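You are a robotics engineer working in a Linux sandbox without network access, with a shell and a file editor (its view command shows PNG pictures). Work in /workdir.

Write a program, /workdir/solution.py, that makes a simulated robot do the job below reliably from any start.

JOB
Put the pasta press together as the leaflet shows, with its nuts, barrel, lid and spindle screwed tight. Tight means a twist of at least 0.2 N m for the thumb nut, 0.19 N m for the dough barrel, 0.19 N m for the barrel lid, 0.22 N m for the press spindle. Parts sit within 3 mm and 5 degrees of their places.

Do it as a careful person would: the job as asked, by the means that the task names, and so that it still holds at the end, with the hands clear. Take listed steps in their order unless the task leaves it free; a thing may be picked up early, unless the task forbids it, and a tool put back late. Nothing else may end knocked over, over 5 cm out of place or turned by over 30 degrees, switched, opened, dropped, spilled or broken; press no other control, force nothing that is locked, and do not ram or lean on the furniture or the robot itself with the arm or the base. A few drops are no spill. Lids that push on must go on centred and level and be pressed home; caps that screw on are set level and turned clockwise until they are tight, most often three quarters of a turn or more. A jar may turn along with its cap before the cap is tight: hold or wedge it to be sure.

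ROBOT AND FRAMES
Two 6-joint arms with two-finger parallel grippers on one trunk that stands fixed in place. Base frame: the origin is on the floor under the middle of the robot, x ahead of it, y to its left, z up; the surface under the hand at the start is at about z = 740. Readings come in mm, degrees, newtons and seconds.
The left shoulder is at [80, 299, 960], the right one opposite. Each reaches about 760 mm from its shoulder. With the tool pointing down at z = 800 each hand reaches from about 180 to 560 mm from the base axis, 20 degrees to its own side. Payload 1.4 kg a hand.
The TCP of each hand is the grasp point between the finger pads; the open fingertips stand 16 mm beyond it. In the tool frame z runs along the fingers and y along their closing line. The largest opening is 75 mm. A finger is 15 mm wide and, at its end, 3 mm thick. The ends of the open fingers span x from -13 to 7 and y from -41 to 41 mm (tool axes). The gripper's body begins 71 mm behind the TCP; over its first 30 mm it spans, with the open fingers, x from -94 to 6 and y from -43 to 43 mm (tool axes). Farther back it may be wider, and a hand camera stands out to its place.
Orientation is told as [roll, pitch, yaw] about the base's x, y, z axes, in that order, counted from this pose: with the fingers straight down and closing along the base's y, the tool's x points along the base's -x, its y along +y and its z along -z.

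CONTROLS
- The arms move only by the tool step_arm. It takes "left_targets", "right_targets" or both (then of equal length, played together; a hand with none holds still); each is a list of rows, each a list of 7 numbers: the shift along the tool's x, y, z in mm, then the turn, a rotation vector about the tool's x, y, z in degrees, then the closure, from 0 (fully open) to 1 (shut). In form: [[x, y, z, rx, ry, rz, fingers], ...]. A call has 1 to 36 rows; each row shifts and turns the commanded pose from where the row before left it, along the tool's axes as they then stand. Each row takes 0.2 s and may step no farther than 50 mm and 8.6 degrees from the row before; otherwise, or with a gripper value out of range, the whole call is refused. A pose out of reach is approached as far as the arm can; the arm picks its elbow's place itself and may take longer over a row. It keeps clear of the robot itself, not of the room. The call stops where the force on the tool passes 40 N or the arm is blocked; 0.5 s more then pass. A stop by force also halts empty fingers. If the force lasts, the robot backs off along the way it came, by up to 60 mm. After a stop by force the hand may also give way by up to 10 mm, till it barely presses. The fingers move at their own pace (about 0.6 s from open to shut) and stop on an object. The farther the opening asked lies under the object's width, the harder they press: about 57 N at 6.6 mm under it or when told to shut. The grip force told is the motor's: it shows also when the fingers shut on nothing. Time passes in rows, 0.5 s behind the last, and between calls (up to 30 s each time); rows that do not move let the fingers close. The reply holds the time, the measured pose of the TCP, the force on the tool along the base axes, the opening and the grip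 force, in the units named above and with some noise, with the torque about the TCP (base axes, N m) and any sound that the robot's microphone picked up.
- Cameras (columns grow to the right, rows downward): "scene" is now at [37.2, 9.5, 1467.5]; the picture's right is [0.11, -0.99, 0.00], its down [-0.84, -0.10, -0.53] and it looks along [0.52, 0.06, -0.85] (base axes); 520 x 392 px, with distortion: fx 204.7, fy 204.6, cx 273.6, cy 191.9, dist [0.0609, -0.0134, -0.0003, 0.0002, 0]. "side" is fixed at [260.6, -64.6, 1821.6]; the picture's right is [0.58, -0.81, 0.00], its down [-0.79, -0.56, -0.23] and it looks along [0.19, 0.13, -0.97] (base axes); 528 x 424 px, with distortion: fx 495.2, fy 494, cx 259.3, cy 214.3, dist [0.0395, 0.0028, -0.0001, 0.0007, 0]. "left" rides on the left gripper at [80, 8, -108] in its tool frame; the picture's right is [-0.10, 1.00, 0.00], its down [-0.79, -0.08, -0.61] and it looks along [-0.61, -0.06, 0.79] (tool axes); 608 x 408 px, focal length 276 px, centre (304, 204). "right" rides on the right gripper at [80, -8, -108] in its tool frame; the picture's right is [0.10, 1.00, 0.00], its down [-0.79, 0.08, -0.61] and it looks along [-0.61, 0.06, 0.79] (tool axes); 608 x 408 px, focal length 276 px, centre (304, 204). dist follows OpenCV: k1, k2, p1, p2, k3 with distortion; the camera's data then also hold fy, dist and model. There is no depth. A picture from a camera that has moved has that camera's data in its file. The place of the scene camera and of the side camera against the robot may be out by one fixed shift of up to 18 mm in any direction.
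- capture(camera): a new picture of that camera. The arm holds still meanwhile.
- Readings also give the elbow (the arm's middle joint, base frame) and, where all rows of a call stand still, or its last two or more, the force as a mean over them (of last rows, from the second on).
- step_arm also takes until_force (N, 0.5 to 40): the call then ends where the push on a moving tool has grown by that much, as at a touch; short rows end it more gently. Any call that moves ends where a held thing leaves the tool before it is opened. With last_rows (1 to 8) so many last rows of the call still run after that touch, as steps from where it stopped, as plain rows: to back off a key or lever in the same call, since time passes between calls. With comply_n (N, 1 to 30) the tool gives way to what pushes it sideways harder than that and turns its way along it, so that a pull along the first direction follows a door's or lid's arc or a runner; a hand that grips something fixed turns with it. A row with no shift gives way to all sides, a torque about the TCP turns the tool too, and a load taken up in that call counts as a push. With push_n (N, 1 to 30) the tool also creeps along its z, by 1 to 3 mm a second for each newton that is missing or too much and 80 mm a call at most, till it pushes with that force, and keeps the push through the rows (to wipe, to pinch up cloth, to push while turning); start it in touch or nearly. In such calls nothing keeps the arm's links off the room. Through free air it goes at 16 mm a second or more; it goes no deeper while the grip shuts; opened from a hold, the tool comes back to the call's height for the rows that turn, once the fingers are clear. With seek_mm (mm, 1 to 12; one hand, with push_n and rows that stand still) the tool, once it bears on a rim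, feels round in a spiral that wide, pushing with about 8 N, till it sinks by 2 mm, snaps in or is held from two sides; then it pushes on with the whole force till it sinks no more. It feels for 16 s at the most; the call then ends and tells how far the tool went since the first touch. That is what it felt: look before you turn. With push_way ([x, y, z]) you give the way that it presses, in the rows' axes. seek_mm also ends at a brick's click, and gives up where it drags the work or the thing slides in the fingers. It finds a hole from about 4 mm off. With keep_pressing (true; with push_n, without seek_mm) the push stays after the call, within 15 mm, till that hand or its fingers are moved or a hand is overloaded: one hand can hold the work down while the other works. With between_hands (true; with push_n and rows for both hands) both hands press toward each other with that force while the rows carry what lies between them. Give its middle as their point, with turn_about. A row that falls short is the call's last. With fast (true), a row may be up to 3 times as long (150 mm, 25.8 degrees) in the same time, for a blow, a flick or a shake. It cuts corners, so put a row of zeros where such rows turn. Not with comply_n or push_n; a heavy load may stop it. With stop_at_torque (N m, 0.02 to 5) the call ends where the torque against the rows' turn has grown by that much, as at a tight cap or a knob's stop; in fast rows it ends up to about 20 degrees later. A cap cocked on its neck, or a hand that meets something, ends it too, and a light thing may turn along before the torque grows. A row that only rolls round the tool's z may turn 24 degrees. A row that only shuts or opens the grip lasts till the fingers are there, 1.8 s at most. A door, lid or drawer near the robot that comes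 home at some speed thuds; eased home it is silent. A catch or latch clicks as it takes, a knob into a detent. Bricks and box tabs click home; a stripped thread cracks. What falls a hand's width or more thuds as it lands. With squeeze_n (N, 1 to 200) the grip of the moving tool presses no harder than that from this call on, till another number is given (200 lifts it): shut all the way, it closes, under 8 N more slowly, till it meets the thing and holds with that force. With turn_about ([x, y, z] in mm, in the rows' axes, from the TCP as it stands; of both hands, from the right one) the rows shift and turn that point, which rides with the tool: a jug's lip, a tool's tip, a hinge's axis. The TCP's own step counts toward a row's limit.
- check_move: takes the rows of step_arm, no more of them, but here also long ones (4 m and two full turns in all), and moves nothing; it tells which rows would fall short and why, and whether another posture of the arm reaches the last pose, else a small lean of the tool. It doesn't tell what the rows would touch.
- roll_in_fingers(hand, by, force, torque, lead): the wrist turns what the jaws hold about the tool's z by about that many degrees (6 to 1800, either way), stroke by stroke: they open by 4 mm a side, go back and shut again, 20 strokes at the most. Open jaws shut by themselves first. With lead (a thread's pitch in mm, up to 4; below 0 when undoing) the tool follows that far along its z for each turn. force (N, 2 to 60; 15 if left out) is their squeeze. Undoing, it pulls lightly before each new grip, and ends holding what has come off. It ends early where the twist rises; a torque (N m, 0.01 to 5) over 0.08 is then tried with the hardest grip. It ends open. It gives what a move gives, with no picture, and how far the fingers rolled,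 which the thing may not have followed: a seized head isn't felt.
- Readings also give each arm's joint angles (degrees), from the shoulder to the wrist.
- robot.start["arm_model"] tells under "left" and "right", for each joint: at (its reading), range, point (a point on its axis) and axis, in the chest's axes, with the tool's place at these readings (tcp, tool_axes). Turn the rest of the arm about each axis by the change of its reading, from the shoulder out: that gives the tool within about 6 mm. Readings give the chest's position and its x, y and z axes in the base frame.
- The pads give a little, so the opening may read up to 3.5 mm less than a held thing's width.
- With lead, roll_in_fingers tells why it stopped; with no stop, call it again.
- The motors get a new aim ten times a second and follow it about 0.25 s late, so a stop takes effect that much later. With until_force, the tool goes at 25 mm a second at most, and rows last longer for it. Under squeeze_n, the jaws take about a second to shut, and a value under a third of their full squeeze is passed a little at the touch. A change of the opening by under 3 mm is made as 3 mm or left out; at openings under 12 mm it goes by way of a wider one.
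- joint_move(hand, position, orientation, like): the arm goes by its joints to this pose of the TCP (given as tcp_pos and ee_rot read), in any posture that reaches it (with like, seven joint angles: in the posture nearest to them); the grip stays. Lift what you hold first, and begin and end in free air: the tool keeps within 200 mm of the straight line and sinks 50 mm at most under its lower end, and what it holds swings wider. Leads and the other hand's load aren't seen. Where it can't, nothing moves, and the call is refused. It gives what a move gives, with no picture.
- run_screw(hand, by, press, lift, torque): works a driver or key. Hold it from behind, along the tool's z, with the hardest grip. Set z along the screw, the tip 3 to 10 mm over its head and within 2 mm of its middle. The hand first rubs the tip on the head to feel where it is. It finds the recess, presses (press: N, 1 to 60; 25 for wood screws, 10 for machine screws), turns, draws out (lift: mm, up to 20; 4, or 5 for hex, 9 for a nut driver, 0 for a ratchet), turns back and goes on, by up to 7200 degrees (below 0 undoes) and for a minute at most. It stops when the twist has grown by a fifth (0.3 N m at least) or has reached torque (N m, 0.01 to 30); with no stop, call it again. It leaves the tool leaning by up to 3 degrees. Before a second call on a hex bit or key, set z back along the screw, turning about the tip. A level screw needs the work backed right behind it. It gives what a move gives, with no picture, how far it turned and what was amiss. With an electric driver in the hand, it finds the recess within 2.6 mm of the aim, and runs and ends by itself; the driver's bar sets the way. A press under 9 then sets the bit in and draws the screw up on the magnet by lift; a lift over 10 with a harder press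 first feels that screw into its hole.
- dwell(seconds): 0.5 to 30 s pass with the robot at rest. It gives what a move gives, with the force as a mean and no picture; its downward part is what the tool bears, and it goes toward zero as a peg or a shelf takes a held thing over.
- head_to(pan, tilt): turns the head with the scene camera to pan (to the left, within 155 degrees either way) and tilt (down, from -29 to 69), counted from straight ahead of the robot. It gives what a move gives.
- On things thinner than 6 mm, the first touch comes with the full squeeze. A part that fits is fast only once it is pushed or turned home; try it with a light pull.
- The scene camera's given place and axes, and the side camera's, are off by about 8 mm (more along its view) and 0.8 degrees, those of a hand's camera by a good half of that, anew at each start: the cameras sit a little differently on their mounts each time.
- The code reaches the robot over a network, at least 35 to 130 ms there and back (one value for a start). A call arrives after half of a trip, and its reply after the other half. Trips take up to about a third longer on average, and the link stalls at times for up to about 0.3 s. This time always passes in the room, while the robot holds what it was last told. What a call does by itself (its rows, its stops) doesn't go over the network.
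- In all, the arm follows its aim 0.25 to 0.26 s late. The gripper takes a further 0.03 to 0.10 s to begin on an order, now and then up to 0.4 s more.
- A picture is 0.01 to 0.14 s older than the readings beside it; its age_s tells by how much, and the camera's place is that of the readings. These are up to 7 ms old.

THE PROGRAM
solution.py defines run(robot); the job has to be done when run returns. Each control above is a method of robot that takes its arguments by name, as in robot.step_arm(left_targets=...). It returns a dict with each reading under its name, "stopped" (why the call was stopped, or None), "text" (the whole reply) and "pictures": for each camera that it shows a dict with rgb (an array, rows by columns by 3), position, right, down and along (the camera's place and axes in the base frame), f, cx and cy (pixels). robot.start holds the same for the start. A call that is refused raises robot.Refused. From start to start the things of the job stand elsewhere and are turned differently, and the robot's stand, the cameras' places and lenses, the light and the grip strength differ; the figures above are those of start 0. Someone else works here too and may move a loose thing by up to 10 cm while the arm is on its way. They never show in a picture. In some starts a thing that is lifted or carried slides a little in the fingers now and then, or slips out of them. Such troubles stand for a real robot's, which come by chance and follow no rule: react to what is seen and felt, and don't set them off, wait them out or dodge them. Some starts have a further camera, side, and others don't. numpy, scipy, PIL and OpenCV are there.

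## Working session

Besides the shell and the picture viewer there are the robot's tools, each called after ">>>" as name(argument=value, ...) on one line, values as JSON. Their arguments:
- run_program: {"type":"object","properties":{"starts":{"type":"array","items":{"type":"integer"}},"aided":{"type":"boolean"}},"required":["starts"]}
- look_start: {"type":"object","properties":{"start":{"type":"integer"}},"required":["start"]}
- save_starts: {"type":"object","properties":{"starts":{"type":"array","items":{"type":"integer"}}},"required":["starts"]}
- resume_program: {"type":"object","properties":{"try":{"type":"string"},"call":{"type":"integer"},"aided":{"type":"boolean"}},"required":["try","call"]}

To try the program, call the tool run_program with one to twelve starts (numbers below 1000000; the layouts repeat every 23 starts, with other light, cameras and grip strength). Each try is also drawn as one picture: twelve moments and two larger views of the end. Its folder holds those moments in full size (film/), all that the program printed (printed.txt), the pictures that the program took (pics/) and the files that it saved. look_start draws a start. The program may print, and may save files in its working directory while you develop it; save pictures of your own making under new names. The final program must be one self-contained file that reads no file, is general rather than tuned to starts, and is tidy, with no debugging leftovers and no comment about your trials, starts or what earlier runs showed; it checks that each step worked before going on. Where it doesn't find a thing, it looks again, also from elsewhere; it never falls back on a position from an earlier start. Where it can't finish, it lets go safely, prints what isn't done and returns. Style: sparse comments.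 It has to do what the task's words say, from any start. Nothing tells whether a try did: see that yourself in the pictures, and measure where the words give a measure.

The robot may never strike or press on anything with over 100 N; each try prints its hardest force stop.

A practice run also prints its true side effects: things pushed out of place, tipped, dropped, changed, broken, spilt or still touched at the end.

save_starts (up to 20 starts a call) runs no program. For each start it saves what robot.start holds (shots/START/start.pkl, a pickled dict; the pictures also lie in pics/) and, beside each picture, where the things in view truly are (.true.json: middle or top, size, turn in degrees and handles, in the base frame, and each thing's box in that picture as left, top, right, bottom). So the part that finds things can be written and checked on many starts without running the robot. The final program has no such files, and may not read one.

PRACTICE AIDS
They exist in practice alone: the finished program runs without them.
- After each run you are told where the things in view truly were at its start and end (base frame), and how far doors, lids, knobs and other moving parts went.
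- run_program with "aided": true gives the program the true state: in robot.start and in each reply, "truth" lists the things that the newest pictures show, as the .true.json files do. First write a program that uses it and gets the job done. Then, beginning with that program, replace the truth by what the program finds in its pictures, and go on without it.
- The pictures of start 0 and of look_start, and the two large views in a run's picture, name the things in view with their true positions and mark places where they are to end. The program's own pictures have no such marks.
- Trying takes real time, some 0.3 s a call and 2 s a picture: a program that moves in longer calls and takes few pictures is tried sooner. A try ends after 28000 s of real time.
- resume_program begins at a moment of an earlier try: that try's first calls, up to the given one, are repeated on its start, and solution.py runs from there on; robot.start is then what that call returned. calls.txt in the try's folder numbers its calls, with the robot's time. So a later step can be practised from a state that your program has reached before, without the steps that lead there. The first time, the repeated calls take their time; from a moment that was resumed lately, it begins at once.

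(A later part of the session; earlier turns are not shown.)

```bash
cd /workdir/dev; cat src/h_job.py; cat harness.py lib.py setbacks.py zoom.py build.py
```

```text
# ---------------------------------------------------------------- the job

ORDER = ["dish"] + ["leg"] * 3 + ["plate"] + ["nut"] * 3 + ["die", "barrel", "piston", "lid", "spindle"]
TIGHT = .65  # N m as read, with up to a third of it lost in the wrist's friction


class Job(Hands):
    def seat(self, kind, rod):
        """The frame of a part that is in its place."""
        world = self.world
        T = world.pose(world.one("base")) @ shift(*(RODS[rod] if kind in ("leg", "nut") else (0, 0)), PARTS[kind].seat)
        under = dict(die="plate", barrel="plate", piston="barrel", lid="barrel", spindle="lid").get(kind)
        if under:
            T[:2, 3] = world.pose(world.one(under))[:2, 3]
        return T

    def within(self, thing, height):
        """Whether a part stands upright in its place, or up to some height over it."""
        T = self.world.pose(thing)
        off = T[:3, 3] - self.seat(thing.kind, thing.rod)[:3, 3]
        return norm(off[:2]) < 2.8 and -3 < off[2] < height + 2.3 and lean(T) < 4.5

    def fix(self, thing, yaw=0, height=0):
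        """Notes that a part is on the press."""
        base = self.world.one("base")
        T = frame(rz(yaw), self.seat(thing.kind, thing.rod)[:3, 3] + height * UP)
        self.world.place(thing, inv(self.world.pose(base)) @ T, [.4, .4, .5, .2, .2, 3 * (thing.shape.period > 0)], base)

    def plan(self, things):
        """The easiest move of one of these like parts to a place that is free."""
        kind, moves = things[0].kind, []
        rods = sorted(set(range(World.COUNTS[kind])) - {t.rod for t in self.world.all(kind) if t.fitted})
        seats = [self.seat(kind, rod) for rod in rods]
        for arm, thing in product(self.arms, things):
            move = plan_move(arm, thing, seats, plan_takes(arm, thing, TILTS[:1] if kind in TURNED_IN else TILTS))
            moves.append(move._replace(cost=move.cost + .3 * (arm is not self.active)))
        move = min(moves, key=lambda m: (m.cost, self.world.pose(m.thing)[0, 3]))
        move.thing.rod = next(rod for rod, seat in zip(rods, seats) if seat is move.target)
        return move

    def over(self, move, height):
        """The tool's frame that has the held part's foot at a height over the mouth of its place."""
        thing, part = move.thing, PARTS[move.thing.kind]
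        return self.carrying(move, raised(self.seat(thing.kind, thing.rod), part.mouth - part.seat + height))

    def foot(self, move):
        """Where the held part's foot is, seen from the mouth of its place."""
        thing, part = move.thing, PARTS[move.thing.kind]
        mouth = self.seat(thing.kind, thing.rod)[:3, 3] + UP * (part.mouth - part.seat)
        return (move.arm.tool() @ self.world.local(thing))[:3, 3] - mouth

    def line_up(self, move, offset):
        arm, thing = move.arm, move.thing
        for count in range(4):
            self.check_hold(arm)
            q = arm.q
            if arm.settle(shift(*offset, 0) @ self.over(move, 0), self.world.local(thing)[:3, 3], across=.9, along=2.5,
                          twist=.7 if thing.kind == "plate" else 12, dip=5) and (count or q is arm.q):
                return

    def enter(self, move):
        """Lowers the held part into the mouth of its place; if it lands on the rim, tries round about."""
        world, arm, thing = self.world, move.arm, move.thing
        base = world.one("base")
        arm.travel(self.over(move, 22))
        world.loosen(base, [.5, .5, 0, 0, 0, .3])
        self.check_hold(arm)
        if base.match is not None and base.match < .4:
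            self.busy = base
            raise Setback("the base is not where it was")
        for offset in [(0, 0), (0, 0), *circle(2, 6)[[0, 3, 1, 4, 2, 5]]]:
            arm.glide(self.over(move, 6), step=8)
            self.line_up(move, offset)
            before = self.foot(move)
            arm.dip(before[2] + 8)
            TRACE("peck", thing.kind, offset, before, self.foot(move), "lean", lean(arm.tool() @ world.local(thing)), arm.aim - arm.q)
            if thing.kind == "dish":
                return
            if thing.kind in TURNED_IN:
                self.stroke(arm, thing, self.over(move, -11), 16)
                self.check_hold(arm)
            elif self.foot(move)[2] > -5:
                arm.dip(12)
            TRACE("then", self.foot(move))
            if self.foot(move)[2] < -4.8:
                return
            if thing.kind in TURNED_IN:
                arm.glide(raised(arm.tool(), 10))
                arm.travel(self.over(move, 10))
        raise Setback(f"the {thing.kind} does not go in")

    def slide_home(self, move):
        arm, part = move.arm, PARTS[move.thing.kind]
        while (depth := -self.foot(move)[2]) < part.guided - 3:
            arm.glide(self.over(move, -min(depth + 20, part.guided)), step=7)
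            TRACE("slide", self.foot(move), arm.aim - arm.q)
            if -self.foot(move)[2] < depth + 2:
                break
        if part.guided == part.mouth - part.seat:
            arm.dip(np.clip(self.foot(move)[2] + part.guided + 3, 2, 12))
            TRACE("home", self.foot(move), arm.aim - arm.q)

    def insert(self, things):
        """Takes one of these like parts and sets it in its place, or on its thread."""
        move = self.plan(things)
        for _ in range(3):
            if move.cost < (4.5 if move.thing.kind in TURNED_IN else 8):
                break
            self.set_aside(move.thing, [min((1, -1), key=lambda side: reach(side, move.target[:2, 3]))])
            move = self.plan([move.thing])
        arm, thing = move.arm, move.thing
        TRACE("INSERT", thing.kind, thing.rod, move.cost, arm.name, move.take, move.put)
        if move.cost == np.inf:
            raise Setback(f"there is no way to put the {thing.kind} in")
        self.take(move)
        self.enter(move)
        height = THREADS[thing.kind].length if thing.kind in THREADS else 0
        if thing.kind in TURNED_IN:
            arm.held = None
            self.fix(thing, 0, height - 1)
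        else:
            self.slide_home(move)
            self.fix(thing, heading(self.let_go(arm)[:, 0]), height)
            self.withdraw(arm, 40 if height else 65)
        return thing

    def stroke(self, arm, thing, start, step):
        """Grips a part and turns it as far as the wrist goes; tells whether it got tight."""
        axis = self.seat(thing.kind, thing.rod)[:3, 3]
        out = heading(axis - shoulder(arm.side))
        for _ in range(4):
            left = wrap(heading(-arm.tool()[:, 0]) - out) + THREADS[thing.kind].sweep
            start = spun(start, axis, wrap(heading(-start[:, 0]) - heading(-arm.tool()[:, 0])))
            stopped = left > 4 and arm.follow(arm.arc(start, axis, left, step), opening=0 if arm.opening else None,
                                              fast=True, stop_at_torque=.22)
            TRACE("stroke", apply(arm.tool(), PINCH) - axis, arm.q[5], arm.aim - arm.q, arm.moment, arm.gap)
            if left > 4 and not arm.grips():
                raise Setback(f"the fingers missed the {thing.kind}")
            if not stopped:
                break
            if self.tighten(arm, axis):
                return True
        return False

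    @staticmethod
    def tighten(arm, axis):
        """Turns on in small steps; tells whether the twist rose well over what is asked."""
        start = arm.tool()
        for angle in range(3, 36, 2):
            if arm.q[5] > HIGHEST[5] - 8:
                break
            arm.follow([arm.near(spun(start, axis, angle))])
            TRACE("tighten", angle, arm.aim - arm.q, arm.moment, arm.gap)
            if arm.moment[2] > TIGHT:
                return True
            if arm.moment[2] < .27 and angle > 6:
                break
        return False

    def come_over(self, thing):
        """Brings the upright fingers round a part that sits on its thread."""
        kind, T, plans = thing.kind, self.world.pose(thing), []
        for arm in self.arms:
            out = heading(T[:3, 3] - shoulder(arm.side))
            grip = Grip(out + (wrap(heading(T[:, 0]) - out - 10, 180) + 10 if kind == "spindle" else 90), 0, HOLDS[kind][0])
            room = spare(arm.joints(grip_frame(T[:3, 3], grip._replace(yaw=out))))
            plans.append((min(room, 6) + (arm is self.active), arm, grip))
        _, arm, grip = max(plans, key=lambda plan: plan[0])
        self.come_to(arm, thing, grip, far=36)

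    def screw(self, thing):
        """Turns a part that sits on its thread, stroke by stroke, till it is tight."""
        world, kind, thread, hold = self.world, thing.kind, THREADS[thing.kind], HOLDS[thing.kind][0]
        if self.active.opening:
            self.come_over(thing)
        arm, seat, bias = self.active, self.seat(kind, thing.rod)[:3, 3], np.zeros(3)
        out, advance = heading(seat - shoulder(arm.side)), thread.pitch * thread.sweep / 180

        def height():
            return world.pose(thing)[2, 3] - seat[2]

        def start():
            return grip_frame(seat + height() * UP, Grip(out + thread.sweep, 0, hold))

        for count in range(int(thread.length / advance) + 8):
            if not arm.opening:
                back = wrap(heading(-arm.tool()[:, 0]) - out) - thread.sweep
                end = shift(*bias) @ start()
                first = raised(spun(end, seat, -back), thread.lift)
                path = arm.arc(first, seat, back, 16)
                if thread.lift:
                    path = [arm.near(first)] * 2 + path + [path[-1], arm.near(end)]
                arm.follow(path, opening=hold.opening, fast=True)
                bias = np.clip(bias - .6 * (arm.tool() - start())[:3, 3], -6, 6)
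                TRACE("back", count, height(), (arm.tool() - start())[:3, 3], arm.q[5])
                if count % 4 == 0:
                    world.loosen(thing, [0, 0, 1.5, 0, 0, 0])
                    self.look(arm)
                    TRACE("   seen", height(), "truth", TRUTH(kind))
                arm.settle(start(), PINCH, across=3.5, along=2.5, twist=8, tilt=2.5, tries=4)
            if self.stroke(arm, thing, start(), 16 if height() > 1.6 else 8):
                arm.relax()
                arm.grip(hold.opening)
                self.fix(thing, heading(arm.tool()[:, 0]))
                self.withdraw(arm, 50)
                return
            self.fix(thing, heading(arm.tool()[:, 0]), max(height() - advance, 0))
        raise Setback(f"the {kind} does not get tight")

    def put_in(self, kind):
        """Puts the next part of a kind in its place, from wherever it is, and checks that it sits."""
        world = self.world
        things = [t for t in world.all(kind) if t.known and not t.fitted]
        if not things:
            self.survey()
            raise Setback(f"a {kind} was not found")
        thing = next((t for t in things if t.parent), None)
        if not (thing and self.within(thing, THREADS[kind].length if kind in THREADS else 0)):
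            thing = self.insert([thing] if thing else things)
        CHECKPOINT(self, "inserted")
        if kind in THREADS:
            self.screw(thing)
        world.loosen(thing, [.7, .7, 2, 1.5, 1.5, 0])
        self.look(self.active)
        TRACE("CHECK", kind, thing.match, world.local(thing)[:3, 3], lean(world.local(thing)), "truth", TRUTH(kind), TRUTH("base"))
        if not ((seen(thing) or self.inspect(thing)) and self.within(thing, 0)):
            raise Setback(f"the {kind} does not sit right")
        if kind not in ("plate", "dish"):
            self.fix(thing, heading(world.pose(thing)[:, 0]))
        thing.fitted = True
        TRACE("FITTED", kind, thing.match, world.local(thing)[:3, 3], "truth", TRUTH(kind), TRUTH("base"))
        CHECKPOINT(self, kind)

    def refind(self, thing):
        """A part that was last near its place is first looked for there."""
        if thing.kind in ORDER:
            T = self.world.pose(thing)
            off = T[:3, 3] - self.seat(thing.kind, thing.rod)[:3, 3]
            if norm(off[:2]) < 15:
                length = THREADS[thing.kind].length if thing.kind in THREADS else 0
                self.fix(thing, heading(T[:, 0]), np.clip(off[2], 0, length) if thing.parent else length)
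                if self.inspect(thing):
                    return
        super().refind(thing)

    def find_all(self):
        self.survey()
        missing = {t.kind for t in self.world.things if not t.known and t.kind in HOLDS}
        TRACE("FOUND", [(t.kind, self.world.pose(t)[:2, 3].round()) for t in self.world.things if t.known])
        if missing:
            raise Setback("not found: " + ", ".join(sorted(missing)))

    def persist(self, step, *arguments):
        """Does a step; after a setback it frees the hand, finds the part again and tries anew."""
        for attempt in range(7):
            try:
                if attempt:
                    thing, self.busy = self.busy, None
                    self.free_hand()
                    if thing and not thing.fitted:
                        self.refind(thing)
                return step(*arguments)
            except Setback as setback:
                print("Setback:", setback)
                TRACE("SETBACK", setback)
        raise Setback("too many setbacks")

    def assemble(self):
        for arm in self.arms:
            arm.sync()
            arm.follow([inverse(arm.side, station(arm.side, *PARK))])
        self.persist(self.find_all)
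        CHECKPOINT(self, "surveyed")
        self.persist(self.bring_base)
        for kind in ORDER:
            self.persist(self.put_in, kind)

    def retire(self):
        """Leaves the hands empty and clear."""
        for _ in range(3):
            try:
                if self.active:
                    self.free_hand()
                    self.active.travel(station(self.active.side, *PARK))
                return
            except Setback as setback:
                print("Setback:", setback)


def run(robot):
    job = Job(robot)
    try:
        job.assemble()
    except Setback as setback:
        print("Stopping:", setback)
    finally:
        job.retire()
        left = [t.kind for t in job.world.things if t.kind in ORDER and not t.fitted]
        print("Not done: " + ", ".join(left) if left else "The pasta press is put together.")


# ================================================================ development harness
import os, pickle, sys, time, traceback
cv2.setNumThreads(1)
np.set_printoptions(precision=2, suppress=True, linewidth=200, legacy="1.25")
_LOG = open("out.txt", "w", buffering=1)
os.makedirs("ov", exist_ok=True)
DEV = dict(n=0, t=0.0, truth=[], rig=None, robot=None)
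NAME = {'pasta press base': 'base', 'pasta dish': 'dish', 'three-armed plate': 'plate', 'wooden leg': 'leg', 'pasta die': 'die',
        'dough piston': 'piston', 'dough barrel': 'barrel', 'barrel lid': 'lid', 'press spindle': 'spindle', 'thumb nut': 'nut',
        'spindle holder': 'holder'}


def TRACE(*a):
    a = [round(float(v), 2) if isinstance(v, (float, np.floating)) else v for v in a]
    print(f"{DEV['t']:.0f}s #{DEV['n']}", *a, file=_LOG)


_call = Rig.call


def _traced_call(self, control, **k):
    DEV["rig"] = self
    try:
        r = _call(self, control, **k)
    except Exception as e:
        DEV["n"] += 1
        TRACE("REFUSED", control, e)
        raise
    DEV["n"] += 1
    DEV["t"] = r.get("time", DEV["t"])
    DEV["reply"] = r
    if r.get("truth"):
        DEV["truth"] = r["truth"]
    if r["stopped"]:
        TRACE("STOPPED", control, r["stopped"])
    for line in r["text"].splitlines():
        if "sound" in line or "microphone" in line or "hear" in line:
            TRACE("SOUND", line)
    if control not in ("step_arm", "capture", "joint_move", "dwell") or "seek_mm" in k:
        TRACE("TEXT", " | ".join(l for l in r["text"].splitlines() if not l.startswith(("left_", "right_", "chest", "head", "time")))[:500])
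    return r


Rig.call = _traced_call
_send, SENDS = Arm.send, []


def _logged_send(self, aims, opening=None, **options):
    before, aim = self.q, self.aim
    out = _send(self, aims, opening, **options)
    SENDS.append((sys._getframe(1).f_code.co_name, self.side, DEV["n"], before, aim, np.array(aims), self.q, self.held and self.held.kind, self.force, self.moment))
    return out


Arm.send = _logged_send
_look = Arm.look
os.makedirs("st", exist_ok=True)


def _saved_look(self):
    pic = _look(self)
    if self.world.one("base").known:
        d = _plain(self.rig, ("free",))
        d["world"]["P"] = np.float32(d["world"]["P"])
        pickle.dump(dict(d, pic=(pic.side, pic.q, pic.lag, pic.gap, pic.f), truth=DEV["truth"],
                         png=cv2.imencode(".png", DEV["reply"]["pictures"][self.name]["rgb"][:300])[1]), open(f"st/{DEV['n']:04d}.pkl", "wb"))
    return pic


Arm.look = _saved_look


def save_overlay(w, pic, name):
    im = cv2.resize(np.uint8(pic.image[:, :, ::-1]), None, fx=2, fy=2, interpolation=cv2.INTER_CUBIC)
    for t, X, u, n in w.outlines(pic, list(w.scene(pic)), w.x):
        for p in u:
            cv2.circle(im, tuple(int(v) for v in (p + .5) * 2), 1, (0, 255, 0) if (t.match or 0) >= .5 else (255, 0, 255), -1)
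    cv2.putText(im, name, (5, 22), 0, .8, (0, 0, 255), 2)
    cv2.imwrite(f"ov/{name}.jpg", im)


def SHOW(job, pic):
    w = job.world
    save_overlay(w, pic, f"{DEV['n']:04d}")
    TRACE("look", " ".join(f"{t.kind}{'*' * (t.parent in (1, -1))}:{t.match:.2f}" for t in w.things if t.match is not None))


def TRUTH(kind):
    return " ".join(f"({t['centre'][0]:.0f},{t['centre'][1]:.0f} z{t['foot_top_z'][0] - 740:.0f}-{t['foot_top_z'][1] - 740:.0f} yaw{t['yaw']:.0f} tilt{t['tilt']})"
                    for t in DEV["truth"] if NAME.get(t["name"]) == kind and (kind == "base" or t["foot_top_z"][0] > 741))


def _plain(job, skip=()):
    w = job.world
    index = {t: i for i, t in enumerate(w.things)}
    ref = lambda v: ("thing", index[v]) if isinstance(v, Thing) else ("arm", job.arms.index(v)) if isinstance(v, Arm) else ("grip", (*v[:2], tuple(v[2]))) if isinstance(v, Grip) else v
    pack = lambda o, skip: {k: ref(v) for k, v in vars(o).items() if k not in skip}
    return dict(n=DEV["n"], t=DEV["t"], world=pack(w, ("things",)), things=[pack(t, ("shape",)) for t in w.things],
                arms=[pack(a, ("rig", "world")) for a in job.arms], job=pack(job, ("robot", "world", "arms", "pictures") + skip))


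def CHECKPOINT(job, label):
    pickle.dump(_plain(job), open(f"ck_{DEV['n']:04d}.pkl", "wb"))
    TRACE("CHECKPOINT", label)


def RESTORE(job, path):
    d, w = pickle.load(open(path, "rb")), job.world
    def un(v):
        if not (isinstance(v, tuple) and len(v) == 2 and isinstance(v[0], str)):
            return v
        return Grip(*v[1][:2], Hold(*v[1][2])) if v[0] == "grip" else (w.things if v[0] == "thing" else job.arms)[v[1]]
    for o, state in [(w, d["world"]), (job, d["job"]), *zip(w.things, d["things"]), *zip(job.arms, d["arms"])]:
        vars(o).update({k: un(v) for k, v in state.items()})
    DEV["n"], DEV["t"] = d["n"], d["t"]
    w.P = np.float64(w.P)


def guarded(body):
    def run(robot):
        DEV["robot"] = robot
        t0 = time.process_time()
        try:
            body(robot)
        except Exception:
            traceback.print_exc(file=_LOG)
            print("CRASH", traceback.format_exc()[-150:])
        pickle.dump(SENDS, open("sends.pkl", "wb"))
        TRACE("END cpu", round(time.process_time() - t0))
    return run
import glob,pickle,sys,time
_src=''.join(open(f).read() for f in sorted(glob.glob('/workdir/dev/src/[a-z]_*.py')))
open('/tmp/whole.py','w').write(_src)
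exec(compile(_src,'/tmp/whole.py','exec'))
TR=[]
def TRACE(*a): TR.append(a)
np.set_printoptions(legacy="1.25")
np.set_printoptions(precision=2,suppress=True,linewidth=190)
NAME={'pasta press base':'base','pasta dish':'dish','three-armed plate':'plate','wooden leg':'leg','pasta die':'die','dough piston':'piston','dough barrel':'barrel','barrel lid':'lid','press spindle':'spindle','thumb nut':'nut','spindle holder':'holder'}
def read_pose(r,h): return frame(Rotation.from_euler('xyz',r[h+'_ee_rot'],degrees=True).as_matrix()@DOWN,r[h+'_tcp_pos'])
def truth_of(t):
    xy=np.array(t['centre'][:2],float)
    if 'plate' in t['name']: xy+=(rz(t['yaw'])@[0,-17.5,0])[:2]
    return NAME.get(t['name']),xy,t['yaw']
def load_old(d):
    log=pickle.load(open(d+'/log.pkl','rb')); pics=[]; truth={}
    for n,k,r in log:
        if 'left_tcp_pos' in r: last=r
        for t in r.get('truth',[]): truth[t['name'],tuple(t['centre'][:2])]=t
        if n=='capture' and k['camera'] in SIDES:
            h=k['camera']; s=SIDES[h]; q=inverse(s,read_pose(last,h)); c=k['cmd'][h]
            pics.append(Picture(r['pictures'][h],s,q,q-inverse(s,frame(c[1],c[0])),last[h+'_finger_gap']))
    return pics,[truth_of(t) for t in truth.values() if t['name'] in NAME]
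def overlay(w,pic,sc=2,fingers=True):
    im=cv2.resize(np.uint8(pic.image[:,:,::-1]),None,fx=sc,fy=sc,interpolation=cv2.INTER_CUBIC)
    for t,X,u,n in w.outlines(pic,[None]*fingers+list(w.scene(pic)),w.x):
        for p in u: cv2.circle(im,tuple(int(v) for v in (p+.5)*sc),1 if sc>1.4 else 0,(0,255,0) if t is None or (t.match or 0)>=.5 else (255,0,255),-1)
    return im
def grid(ims,cols,out='/tmp/a.png'):
    ims=ims+[ims[0]*0]*(-len(ims)%cols); cv2.imwrite(out,np.vstack([np.hstack(ims[i:i+cols]) for i in range(0,len(ims),cols)]))
import json
def layout(s):
    T={}
    for f in glob.glob(f'/workdir/shots/{s}/pics/*.true.json'):
        d=json.load(open(f)); d=d if isinstance(d,list) else d.get('things',d)
        for t in d: T[t['name'],tuple(t['centre'][:2])]=t
    return list(T.values())
def world_of(s):
    w=World()
    for t in layout(s):
        if t['name'] in NAME:
            k,xy,yaw=truth_of(t); th=[u for u in w.all(k) if not u.known]
            if th: w.stand(th[0],xy,yaw,1)
    return w
class FakeRobot: pass
def restore(path):
    d=pickle.load(open(path,'rb')); job=Job.__new__(Job); job.world=w=World(); job.arms=[Arm(job,n) for n in SIDES]
    def un(v):
        if not (isinstance(v, tuple) and len(v) == 2 and isinstance(v[0], str)):
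            return v
        return Grip(*v[1][:2], Hold(*v[1][2])) if v[0] == "grip" else (w.things if v[0] == "thing" else job.arms)[v[1]]
    for o,state in [(w,d["world"]),(job,d["job"]),*zip(w.things,d["things"]),*zip(job.arms,d["arms"])]: vars(o).update({k:un(v) for k,v in state.items()})
    w.P=np.float64(w.P); return job,d
def replay(run,n):
    """the job as it stood before picture n was used, and that picture"""
    run=sorted(glob.glob(f'/workdir/runs/{run}*'))[0]; job,d=restore(f'{run}/st/{n:04d}.pkl'); side,q,lag,gap,f=d['pic']
    pic=Picture(dict(rgb=cv2.imdecode(d['png'],1),f=f,cx=304,cy=204),side,q,lag,gap); job.truth=d['truth']
    return job,pic
def SHOW(*a): pass
def CHECKPOINT(*a): pass
from lib import *
import re
for d in sorted(glob.glob(f'/workdir/runs/{sys.argv[1]}*')):
    L=open(d+'/out.txt').read().splitlines(); last=None
    for i,l in enumerate(L):
        if 'SETBACK' in l and l.split('SETBACK')[1]!=last:
            last=l.split('SETBACK')[1]; looks=[x for x in L[:i] if ' look ' in x]; n=int(looks[-1].split()[1][1:])
            kind=next((k for k in SHAPES if ' '+k in last),'base'); step=[x for x in L[:i] if re.search('ASIDE|INSERT|HAUL|peck|back ',x)][-1]
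            try:
                job,pic=replay(d.split('/')[-1]+'/',n) if 0 else replay(d.split('/')[-1],n)
                w=job.world; t=job.busy if job.busy and job.busy.kind==kind else w.one(kind); xy=w.pose(t)[:2,3]
                tr=min((truth_of(u)[1] for u in job.truth if NAME.get(u['name'])==kind),key=lambda p:norm(p-xy),default=None)
            except Exception as e: xy=tr=str(e)[:20]
            print(d.split('/')[-1],n,last[:50],'|',' '.join(step.split()[1:5]),'|',[re.findall(kind+r'\*?:(\S+)',x) for x in looks[-3:]],'est',xy,'true',tr)
        elif 'FITTED' in l: last=None
"""zoom.py kind run:n ... : raw and overlaid crops round the nearest thing of that kind"""
from lib import *
kind=sys.argv[1]; ims=[]
for a in sys.argv[2:]:
    run,n=a.split(':'); job,pic=replay(run,int(n)); w=job.world; w.observe(pic)
    fr={t:A for t,A in w.scene(pic).items() if t.kind==kind}
    t=min(fr,key=lambda t:norm(fr[t][:3,3]-apply(inv(pic.on_tool),[0,0,7])))
    c=pic.pixels(apply(fr[t],[0,0,t.shape.height/2])); r=int(1.5*max(t.shape.radius,t.shape.height/2)*pic.f/fr[t][2,3])+4
    sc=300/(2*r); M=np.array([[sc,0,150-sc*c[0]],[0,sc,150-sc*c[1]]])
    raw=cv2.warpAffine(np.uint8(pic.image[:,:,::-1]),M,(300,300),flags=cv2.INTER_CUBIC); im=raw.copy()
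    for _,X,u,nn in w.outlines(pic,[t],w.x):
        e,wt=pic.edge_offsets(u,nn,1)
        for p,ee,ww in zip(u,e,wt): cv2.circle(im,tuple(int(v) for v in M@np.r_[p,1]),2,(0,255,0) if abs(ee)<1 and ww>.6 else (255,255,0) if abs(ee)<1 and ww>0 else (255,0,255),-1)
    cv2.putText(im,f'{a} {t.match if t.match is None else round(t.match,2)}',(3,14),0,.45,(0,0,255),1)
    ims.append(np.vstack([raw,im]))
grid(ims,min(len(ims),5))
"""build.py final | dev [experiment.py] : writes /workdir/solution.py"""
import glob,sys,re
src=''.join(open(f).read() for f in sorted(glob.glob('/workdir/dev/src/[a-z]_*.py')))
if sys.argv[1]=='final':
    src=''.join(l for l in src.splitlines(True) if not re.match(r'\s*(TRACE|SHOW|CHECKPOINT)\(',l))
    assert not re.search('TRACE|SHOW|CHECKPOINT|TRUTH',src)
else:
    src+=open('/workdir/dev/harness.py').read()
    if len(sys.argv)>2: src+='\n\n'+open(sys.argv[2]).read()
    src+='\n\nrun = guarded(run)\n'
compile(src,'solution.py','exec')
open('/workdir/solution.py','w').write(src)
```

```bash
cd /workdir/dev; ls /workdir/runs | tail -15; grep -v "settle\|stroke\|tighten\|STOPPED\|send stopped" /workdir/runs/034_start10/out.txt | awk '{n=substr($2,2)+0} n>=290 && n<=420' | cut -c1-220 | head -90
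```

```text
033_start5
033_start7
033_start8
034_start0
034_start10
034_start12
034_start15
034_start19
034_start2
034_start21
034_start22
034_start3
034_start5
034_start7
034_start8
459s #293 look base:0.85 dish:0.93 leg:0.76 leg:0.73 leg*:0.85 plate:0.68 nut:0.73 nut:0.83 holder:0.90
459s #293 held 0.85 [38.56 -0.15 37.73] [ 0.15 -1.86 -0.22] 20.4 truth (240,-15 z14-74 yaw-137 tilt0) (290,88 z99-159 yaw-66 tilt1) (354,-5 z14-74 yaw-82 tilt0)
465s #297 peck leg (0, 0) [ 1.17 -1.66  5.23] [-1.07  0.17 -5.09] lean 0.65 [-0.07  0.79 -0.27  0.49 -0.11 -0.05]
465s #297 then [-1.07  0.17 -5.09]
466s #298 slide [  0.6    0.19 -22.52] [ 0.28  1.05  0.99 -2.04  1.29  0.94]
468s #299 slide [ -0.87   0.03 -40.22] [-0.03  1.22  0.96 -2.36  1.26 -0.78]
469s #300 slide [ -0.36   0.69 -57.62] [ 0.16  1.44  0.62 -1.96  1.02  1.02]
470s #301 slide [ -0.62   0.65 -75.57] [-0.3   1.33  0.21 -1.15 -1.03  0.89]
471s #302 slide [ -0.24   0.88 -78.71] [-0.16  1.35 -1.5  -1.82 -0.1  -0.76]
473s #303 home [ -0.76   1.21 -79.22] [-0.    1.66 -0.27 -0.03  0.13  0.04]
477s #306 CHECKPOINT inserted
477s #307 look base:0.78 dish:0.77 leg:0.79 leg:0.87 leg:0.85 plate:0.65 nut:0.67 nut:0.62
477s #307 CHECK leg 0.85 [ 57.2  -33.05  13.73] 0.88 truth (240,-15 z14-74 yaw-137 tilt0) (290,89 z14-74 yaw-66 tilt0) (354,-5 z14-74 yaw-82 tilt0) (295,23 z0-95 yaw124 tilt0)
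477s #307 FITTED leg 0.85 [ 57.16 -33.    14.  ] truth (240,-15 z14-74 yaw-137 tilt0) (290,89 z14-74 yaw-66 tilt0) (354,-5 z14-74 yaw-82 tilt0) (295,23 z0-95 yaw124 tilt0)
477s #307 CHECKPOINT leg
477s #307 INSERT plate 0 1.04 right Grip(yaw=38.01598106560921, tilt=30, hold=Hold(pinch=19, width=51, opening=72, wall=0, short=0)) Grip(yaw=386.5465290191063, tilt=30, hold=Hold(pinch=19, width=51, opening=72, wall=0, 
491s #311 look plate:0.96 nut:0.95 die:0.90 lid:0.88
493s #313 look plate:0.93 nut:1.00 die:0.88 lid:0.87
498s #318 look plate:0.90 nut:0.70 die:0.92 lid:0.83
508s #324 take plate pinch at [-2.37 -0.42  6.65] lean [ 0.18 -0.35 -0.05]
510s #325 gap 65.9 55.5
510s #325 SETBACK the plate is not between the fingers
518s #330 look base:0.74 dish:0.94 leg:0.89 nut:0.95 nut:0.91 nut:0.96 die:0.93 piston:0.94 lid:1.00 holder:0.79
522s #332 look nut:0.98 nut:0.98 nut:0.98 die:0.99 lid:1.00 holder:0.93
522s #332 picked out [('plate', array([ 630.86, -156.47]))]
522s #332 INSERT plate 0 0.72 right Grip(yaw=38.11300149511693, tilt=30, hold=Hold(pinch=19, width=51, opening=72, wall=0, short=0)) Grip(yaw=388.63990383387966, tilt=30, hold=Hold(pinch=19, width=51, opening=72, wall=0,
528s #334 look plate:0.96 die:0.95 lid:1.00
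530s #336 look plate:0.95 nut:1.00 die:0.81 lid:0.89
535s #340 look plate:0.91 nut:0.75 die:0.93 lid:0.81
538s #342 take plate pinch at [-1.93 -0.78  6.02] lean [-0.25  0.05 -0.19]
539s #343 gap 65.9 55.0
539s #343 SETBACK the plate is not between the fingers
547s #348 look base:0.72 dish:0.96 leg:0.86 nut:0.98 nut:0.90 nut:0.96 die:0.92 piston:0.97 lid:0.98 holder:0.81
550s #350 look nut:0.95 nut:0.90 nut:0.93 die:1.00 lid:1.00 holder:0.84
550s #350 picked out [('plate', array([ 630.16, -155.69]))]
550s #350 INSERT plate 0 0.72 right Grip(yaw=38.20377755859479, tilt=30, hold=Hold(pinch=19, width=51, opening=72, wall=0, short=0)) Grip(yaw=389.37725350287155, tilt=30, hold=Hold(pinch=19, width=51, opening=72, wall=0,
557s #352 look plate:0.98 nut:0.93 die:0.95 barrel:0.75 lid:0.93
559s #354 look plate:0.93 nut:0.81 die:0.90 lid:0.92
567s #361 look plate:0.89 nut:0.66 die:0.89 lid:0.79
572s #364 take plate pinch at [-2.22 -0.1   6.07] lean [0.41 0.15 0.08]
574s #365 gap 65.9 54.8
574s #365 SETBACK the plate is not between the fingers
582s #370 look base:0.73 dish:0.99 leg:0.86 nut:0.95 nut:0.91 nut:0.98 die:0.89 piston:0.95 lid:1.00 holder:0.84
586s #372 look nut:1.00 nut:0.96 nut:0.93 die:0.99 lid:1.00 holder:0.92
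586s #372 picked out [('plate', array([ 630.  , -155.42]))]
586s #372 INSERT plate 0 0.72 right Grip(yaw=38.2327973405475, tilt=30, hold=Hold(pinch=19, width=51, opening=72, wall=0, short=0)) Grip(yaw=389.4685737963894, tilt=30, hold=Hold(pinch=19, width=51, opening=72, wall=0, s
593s #374 look plate:0.97 nut:0.84 die:0.95 lid:0.93
594s #376 look plate:0.93 nut:0.81 die:0.93 lid:0.89
597s #378 look plate:0.89 nut:0.71 die:0.93 lid:0.80
600s #380 take plate pinch at [-1.79  0.24  6.02] lean [-0.2  -0.5  -0.13]
602s #381 gap 65.9 55.1
602s #381 SETBACK the plate is not between the fingers
610s #386 look base:0.75 dish:0.89 leg:0.85 nut:0.98 nut:0.86 nut:0.98 die:0.89 piston:0.91 lid:1.00 holder:0.80
613s #388 look nut:0.95 nut:0.99 nut:0.93 die:0.99 lid:1.00 holder:0.93
613s #388 picked out [('plate', array([ 629.49, -154.83]))]
613s #388 INSERT plate 0 0.71 right Grip(yaw=38.301027364290306, tilt=30, hold=Hold(pinch=19, width=51, opening=72, wall=0, short=0)) Grip(yaw=389.61815742281243, tilt=30, hold=Hold(pinch=19, width=51, opening=72, wall=0
621s #390 look plate:0.97 die:0.95 barrel:0.79 lid:0.88
622s #392 look plate:0.96 nut:0.79 die:0.97 lid:0.87
629s #397 look plate:0.90 nut:0.65 die:0.89 lid:0.84
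629s #397 take plate pinch at [-2.25 -0.74  6.4 ] lean [-0.13  0.06  0.05]
631s #398 gap 65.9 55.0
631s #398 SETBACK the plate is not between the fingers
638s #403 look base:0.78 dish:0.95 leg:0.87 nut:0.95 nut:0.86 nut:0.97 die:0.90 piston:0.93 lid:1.00 holder:0.84
642s #405 look nut:0.98 nut:0.99 nut:0.98 die:0.96 lid:1.00 holder:0.88
642s #405 picked out [('plate', array([ 627.26, -153.62]))]
642s #405 INSERT plate 0 0.7 right Grip(yaw=38.46944103552831, tilt=30, hold=Hold(pinch=19, width=51, opening=72, wall=0, short=0)) Grip(yaw=391.31380341138174, tilt=30, hold=Hold(pinch=19, width=51, opening=72, wall=0, 
649s #407 look plate:0.97 nut:0.78 nut:0.88 die:1.00 lid:0.95
650s #409 look plate:0.94 nut:0.76 die:0.90 lid:0.95
653s #412 look plate:0.90 nut:0.67 die:0.90 lid:0.89
653s #412 take plate pinch at [-1.18  0.13  7.78] lean [-0.35  0.31  0.12]
655s #413 gap 49.6 54.4
657s #415 look plate*:0.88 die:1.00 lid:0.92
657s #415 held 0.88 [ 8.5   0.38 24.26] [ 0.3   0.01 -0.1 ] 49.6 truth (640,-161 z24-45 yaw-109 tilt1)
663s #417 look base:0.69 dish:0.97 leg:0.90 leg:0.94 plate*:0.86 nut:0.77 nut:0.87 lid:0.90
663s #417 held 0.86 [ 8.48  0.31 24.45] [ 0.18 -0.16 -0.16] 49.6 truth (313,15 z111-132 yaw-116 tilt1)
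665s #419 look base:0.76 dish:0.97 leg:0.93 leg:0.92 plate*:0.88 nut:0.96 die:0.84 lid:0.90
665s #419 held 0.88 [ 8.45  0.28 24.51] [ 0.17 -0.17 -0.18] 49.6 truth (313,15 z104-124 yaw-116 tilt1)
```

```bash
cd /workdir/dev; cat fake.py | head -150
```

```text
"""fake.py layout [fault rate] : runs /workdir/solution.py (any build) on an ideal robot with stubbed sight"""
import runpy,os,sys,shutil,random
sys.path.insert(0,'/workdir/dev'); import lib, numpy as np, cv2
L=int(sys.argv[1]); RATE=float(sys.argv[2]) if len(sys.argv)>2 else 0; random.seed(L)
shutil.rmtree(f'/tmp/fake{L}',ignore_errors=True); os.makedirs(f'/tmp/fake{L}'); os.chdir(f'/tmp/fake{L}')
M=runpy.run_path('/workdir/solution.py'); G=M['turn'].__globals__; globals().update({k:v for k,v in G.items() if not k.startswith('__')})
rgb=cv2.imread('/workdir/shots/0/pics/000_left.png')[:,:,::-1].copy(); JOB=[]
init=Job.__init__
def _init(self,r): JOB.append(self); init(self,r)
Job.__init__=_init
class Robot:
    class Refused(Exception): pass
    def __init__(s):
        s.cmd={h:station(v,*PARK) for h,v in SIDES.items()}; s.q={h:inverse(v,s.cmd[h]) for h,v in SIDES.items()}; s.gap=dict(left=75,right=75); s.t=0; s.tw=0; s.n=0; s.start=s.reply()
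    def reply(s,stopped=None,**k):
        r=dict(time=s.t,stopped=stopped,text='',pictures={},**k)
        for h,v in SIDES.items():
            T=forward(v,s.q[h]); r[h+'_tcp_pos']=T[:3,3].tolist(); r[h+'_ee_rot']=Rotation.from_matrix(T[:3,:3]@DOWN).as_euler('xyz',degrees=True).tolist()
            q=s.q[h]; r[h+'_joint angles']=[-v*q[0],q[1],0,q[2],q[3],90-v*q[4],-v*q[5]]
            r.update({h+'_finger_gap':s.gap[h],h+'_gripper_force':0,h+'_force':[0,0,0],h+'_moment':[0,0,s.tw]})
        return r
    def go(s,h,pulse=False):
        q=inverse(SIDES[h],s.cmd[h])
        if q is None: return
        lag=(Arm.TRAIL+Arm.drag(q))*(1.25 if pulse else 1); d=q+[0,.3,.15,0,0,0]-s.q[h]; s.q[h]=s.q[h]+np.sign(d)*np.maximum(abs(d)-lag,0)*(.6 if pulse else 1)
    def step_arm(s,left_targets=None,right_targets=None,fast=False,stop_at_torque=None,**o):
        h,rows=('left',left_targets) if left_targets else ('right',right_targets); assert 0<len(rows)<=36; arm=JOB[0].arms[h=='right']
        s.n+=bool(stop_at_torque)
        for i,r in enumerate(rows):
            assert norm(r[:3])<=50*(1+2*fast) and norm(r[3:6])<=8.6*(1+2*fast) and 0<=r[6]<=1,r
            s.cmd[h]=s.cmd[h]@nudge(np.array(r[:6])); s.go(h,sys._getframe(3+('TRACE' in G)*2).f_code.co_name=='pulse'); s.t+=.2
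            s.gap[h]=75*(1-r[6]) if r[6]<1 else (arm.taken_by.hold.width-.5 if s.gap[h]>0 and random.random()>RATE/30 else 0)
            if r[6]<1: s.tw=0
            if stop_at_torque and s.n%5==0 and i>len(rows)/2: s.tw=1; return s.reply('torque')
        s.t+=.5; return s.reply()
    def joint_move(s,hand,position,orientation):
        s.cmd[hand]=frame(Rotation.from_euler('xyz',orientation,degrees=True).as_matrix()@DOWN,position); s.go(hand); return s.reply()
    def capture(s,camera): return dict(stopped=None,text='',pictures={camera:dict(rgb=rgb,f=276.,cx=304,cy=204)})
    def dwell(s,seconds): return s.reply()
def observe(w,pic):
    pic.prepare(*w.cameras(pic,w.x))
    for t in w.things: t.match=.2 if t is JOB[0].busy and random.random()<RATE else .9
World.observe=observe
def calibrate(w,pics):
    src=lib.world_of(L)
    for pic in pics: w.observe(pic)
    for t,u in zip(w.things,src.things):
        if u.known: w.place(t,src.pose(u),np.zeros(6))
def free_table(w,pics):
    free=np.ones(MAP_SIZE,np.uint8); cells=map_cells(); free[cells[...,0]<165]=0; free[cells[...,0]>760]=0
    return CELL*cv2.distanceTransform(np.pad(free,1),cv2.DIST_L2,5)[1:-1,1:-1]
def locate(w,pics,*a,**k):
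    for t in w.things:
        if not t.known and t.kind!='holder' and random.random()<.5:
            T=w.pose(t); w.stand(t,T[:2,3] if not t.parent else (400,250),0,1)
def verdict(w,scenes,shape,xy,yaw,slack): return -norm(xy-w.pose(w.one('base'))[:2,3]),xy,yaw
G.update(calibrate=calibrate,free_table=free_table,locate=locate,verdict=verdict)
r=Robot(); M['run'](r); print('sim time',round(r.t))
```

```bash
cd /workdir/dev; grep -v "settle\|stroke\|tighten\|STOPPED\|send stopped\|back " /workdir/runs/034_start10/out.txt | awk '{n=substr($2,2)+0} n>=420 && n<=900' | grep -v " look " | cut -c1-200 | head -120
```

```text
670s #425 held 0.87 [ 8.46  0.25 24.55] [ 0.15 -0.18 -0.21] 49.6 truth (311,16 z100-119 yaw-116 tilt0)
673s #426 peck plate (0, 0) [1.07 1.06 4.67] [-0.6  -0.2  -5.06] lean 1.02 [-0.1   0.68 -1.45 -0.94  0.3   0.08]
673s #426 then [-0.6  -0.2  -5.06]
674s #427 slide [  1.26   1.26 -16.85] [ 0.32  0.46  0.6  -3.91  1.48  0.98]
675s #428 slide [  0.6    1.7  -17.29] [-0.    0.46  0.47 -3.7   1.39  0.1 ]
676s #429 home [  0.13  -0.32 -20.91] [ 0.06  0.91 -1.38 -1.36  0.36 -0.06]
681s #432 CHECKPOINT inserted
681s #433 CHECK plate 0.94 [-0.21  0.3  73.11] 0.2 truth (310,15 z74-92 yaw-116 tilt0) (295,23 z0-95 yaw124 tilt0)
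681s #433 FITTED plate 0.94 [-0.21  0.3  73.11] truth (310,15 z74-92 yaw-116 tilt0) (295,23 z0-95 yaw124 tilt0)
681s #433 CHECKPOINT plate
681s #433 INSERT nut 1 0.54 right Grip(yaw=-6.390400776209294, tilt=0, hold=Hold(pinch=13.5, width=26.6, opening=48, wall=0, short=0)) Grip(yaw=117.0470288455451, tilt=0, hold=Hold(pinch=13.5, width=2
690s #439 take nut pinch at [-1.24 -0.7   8.14] lean [0.15 0.32 0.28]
692s #440 gap 25.5 55.1
693s #442 held 0.84 [-1.34  0.13 21.94] [-0.36  1.28  0.01] 25.5 truth (469,-68 z32-46 yaw-13 tilt0)
698s #444 held 0.79 [-1.44  0.12 21.86] [-0.58  1.02 -0.02] 25.5 truth (354,-8 z113-127 yaw109 tilt1)
700s #446 held 0.77 [-1.44  0.14 21.84] [-0.67  0.82 -0.02] 25.5 truth (355,-8 z101-116 yaw110 tilt1)
703s #450 held 0.83 [-1.45  0.14 21.86] [-0.74  0.76 -0.02] 25.5 truth (356,-5 z102-117 yaw110 tilt2)
705s #451 peck nut (0, 0) [0.76 1.57 5.36] [-1.14 -1.97 -2.18] lean 0.39 [ 0.06  1.99 -0.51 -0.05  0.1   0.  ]
711s #453 held 0.87 [-1.25  0.16 22.11] [-0.83  2.27 -0.03] 25.2 truth (354,-6 z89-103 yaw-65 tilt0)
711s #453 then [ 0.73 -0.64 -8.81]
711s #453 CHECKPOINT inserted
715s #455    seen 5.88 truth (354,-6 z89-103 yaw-64 tilt0)
801s #507    seen 3.11 truth (354,-6 z86-100 yaw-174 tilt0)
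880s #550    seen 0.23 truth (354,-6 z83-97 yaw72 tilt0)
921s #570 CHECK nut 0.94 [-56.82 -32.93  81.36] 1.21 truth (354,-6 z82-96 yaw58 tilt0) (295,23 z0-95 yaw124 tilt0)
921s #570 FITTED nut 0.94 [-57.16 -33.    82.  ] truth (354,-6 z82-96 yaw58 tilt0) (295,23 z0-95 yaw124 tilt0)
921s #570 CHECKPOINT nut
921s #570 INSERT nut 0 0.94 right Grip(yaw=-44.96142921404277, tilt=0, hold=Hold(pinch=13.5, width=26.6, opening=48, wall=0, short=0)) Grip(yaw=129.7403287795541, tilt=0, hold=Hold(pinch=13.5, width=2
940s #587 take nut pinch at [-3.67  2.84  3.04] lean [-0.94 -0.62 -0.19]
942s #588 gap 24.8 55.2
944s #590 held 0.79 [-2.84  0.36 17.25] [-0.54  1.   -0.01] 24.8 truth (354,-6 z82-96 yaw58 tilt0) (524,-178 z33-47 yaw99 tilt0)
946s #591 SOUND heard: thud
947s #592 SETBACK the right arm was stopped: stopped in row 8 (right hand): the held thing left the tool; the commanded pose is now the measured one
959s #600 picked out [('nut', array([ 549.55, -147.05]))]
959s #600 INSERT nut 0 1.06 right Grip(yaw=-94.50910514295649, tilt=0, hold=Hold(pinch=13.5, width=26.6, opening=48, wall=0, short=0)) Grip(yaw=129.77215703580922, tilt=0, hold=Hold(pinch=13.5, width=
974s #610 take nut pinch at [-1.93 -0.22  6.75] lean [-0.03 -0.46  0.19]
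975s #611 gap 25.9 55.0
976s #613 held 0.9 [-2.07  0.06 20.56] [0.38 0.98 0.  ] 25.9 truth (547,-391 z32-46 yaw-2 tilt0) (354,-6 z82-96 yaw58 tilt0)
986s #616 held 0.85 [-2.09  0.01 20.66] [0.75 1.24 0.  ] 25.9 truth (239,-15 z115-130 yaw-138 tilt1) (354,-6 z82-96 yaw58 tilt0)
988s #618 held 0.79 [-2.17  0.   20.74] [0.99 1.21 0.01] 25.9 truth (239,-15 z104-118 yaw-137 tilt1) (354,-6 z82-96 yaw58 tilt0)
990s #621 held 0.86 [-2.15 -0.01 20.76] [1.22 1.21 0.01] 25.9 truth (242,-13 z100-115 yaw-137 tilt2) (354,-6 z82-96 yaw58 tilt0)
992s #622 peck nut (0, 0) [0.74 2.04 3.5 ] [-1.43 -0.06 -3.56] lean 0.24 [-0.16  1.59 -0.27  0.05  0.01 -0.12]
998s #624 held 0.85 [-2.05 -0.05 20.84] [1.25 2.67 0.02] 25.9 truth (240,-14 z89-103 yaw48 tilt0) (354,-6 z82-96 yaw58 tilt0)
998s #624 then [ 1.08 -0.64 -8.43]
998s #624 CHECKPOINT inserted
1002s #626    seen 5.62 truth (240,-14 z89-103 yaw47 tilt0) (354,-6 z82-96 yaw58 tilt0)
1059s #651    seen 2.73 truth (240,-14 z86-100 yaw-60 tilt0) (354,-6 z82-96 yaw58 tilt0)
1134s #690    seen -0.03 truth (240,-15 z83-97 yaw-169 tilt0) (354,-6 z82-96 yaw58 tilt0)
1176s #716 CHECK nut 0.94 [-0.09 65.65 81.5 ] 0.45 truth (240,-14 z82-96 yaw-163 tilt0) (354,-6 z82-96 yaw58 tilt0) (295,23 z0-95 yaw124 tilt0)
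1176s #716 FITTED nut 0.94 [ 0. 66. 82.] truth (240,-14 z82-96 yaw-163 tilt0) (354,-6 z82-96 yaw58 tilt0) (295,23 z0-95 yaw124 tilt0)
1176s #716 CHECKPOINT nut
1176s #716 INSERT nut 2 1.48 right Grip(yaw=-78.64902821742017, tilt=0, hold=Hold(pinch=13.5, width=26.6, opening=48, wall=0, short=0)) Grip(yaw=131.30159665186645, tilt=0, hold=Hold(pinch=13.5, width
1194s #729 take nut pinch at [-1.92  5.53  3.52] lean [ 0.48  0.03 -1.88]
1196s #730 gap 24.8 55.0
1197s #732 held 0.87 [-1.47  0.19 17.3 ] [0.13 1.22 0.02] 24.8 truth (240,-14 z82-96 yaw-163 tilt0) (354,-6 z82-96 yaw58 tilt0) (542,-150 z34-49 yaw-82 tilt1)
1205s #734 held 0.85 [-1.45  0.18 17.09] [0.25 0.91 0.01] 24.8 truth (240,-14 z82-96 yaw-163 tilt0) (354,-6 z82-96 yaw58 tilt0) (291,88 z115-130 yaw130 tilt2)
1206s #736 held 0.83 [-1.47  0.14 17.1 ] [0.5  0.83 0.01] 24.8 truth (240,-14 z82-96 yaw-163 tilt0) (354,-6 z82-96 yaw58 tilt0) (293,90 z107-122 yaw130 tilt1)
1210s #740 held 0.85 [-1.51  0.11 17.13] [0.56 0.87 0.02] 24.8 truth (240,-14 z82-96 yaw-163 tilt0) (354,-6 z82-96 yaw58 tilt0) (292,89 z102-117 yaw130 tilt1)
1212s #741 peck nut (0, 0) [1.24 1.47 4.89] [-0.81 -0.07 -3.65] lean 0.75 [-0.15  1.73 -0.35  0.12 -0.08  0.08]
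1218s #743 held 0.77 [-1.36  0.12 17.03] [0.42 1.02 0.02] 24.8 truth (240,-14 z82-96 yaw-163 tilt0) (354,-6 z82-96 yaw58 tilt0) (290,89 z89-103 yaw-44 tilt0)
1218s #743 then [ 1.12 -0.86 -8.6 ]
1218s #743 CHECKPOINT inserted
1222s #745    seen 5.59 truth (240,-14 z82-96 yaw-163 tilt0) (354,-6 z82-96 yaw58 tilt0) (290,89 z89-103 yaw-43 tilt0)
1299s #789    seen 2.54 truth (240,-14 z82-96 yaw-163 tilt0) (354,-6 z82-96 yaw58 tilt0) (290,89 z86-100 yaw-150 tilt0)
1381s #832    seen -0.24 truth (240,-14 z82-96 yaw-163 tilt0) (354,-6 z82-96 yaw58 tilt0) (290,89 z83-97 yaw134 tilt0)
1439s #873 CHECK nut 0.78 [ 56.45 -32.96  80.31] 0.37 truth (240,-14 z82-96 yaw-163 tilt0) (354,-6 z82-96 yaw58 tilt0) (290,89 z82-96 yaw94 tilt0) (295,23 z0-95 yaw124 tilt0)
1439s #873 FITTED nut 0.78 [ 57.16 -33.    82.  ] truth (240,-14 z82-96 yaw-163 tilt0) (354,-6 z82-96 yaw58 tilt0) (290,89 z82-96 yaw94 tilt0) (295,23 z0-95 yaw124 tilt0)
1439s #873 CHECKPOINT nut
1439s #873 INSERT die 0 2.55 left Grip(yaw=-13.100997891741498, tilt=10, hold=Hold(pinch=19.5, width=43, opening=64, wall=0, short=0)) Grip(yaw=-49.600212206800215, tilt=10, hold=Hold(pinch=19.5, widt
1468s #891 take die pinch at [-3.71 -0.55  5.65] lean [-0.28 -0.65  0.26]
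1470s #892 gap 42.2 54.7
1471s #894 held 0.96 [-0.8  -0.29 25.66] [ 0.85 -0.41 -0.14] 42.2 truth (521,190 z31-50 yaw-179 tilt0)
1474s #896 held 0.87 [-0.97 -0.2  25.77] [ 1.1  -0.82 -0.13] 42.2 truth (294,20 z114-133 yaw144 tilt1)
1476s #898 held 0.83 [-0.99 -0.19 25.85] [ 1.2  -0.89 -0.14] 42.2 truth (294,20 z102-121 yaw144 tilt1)
```

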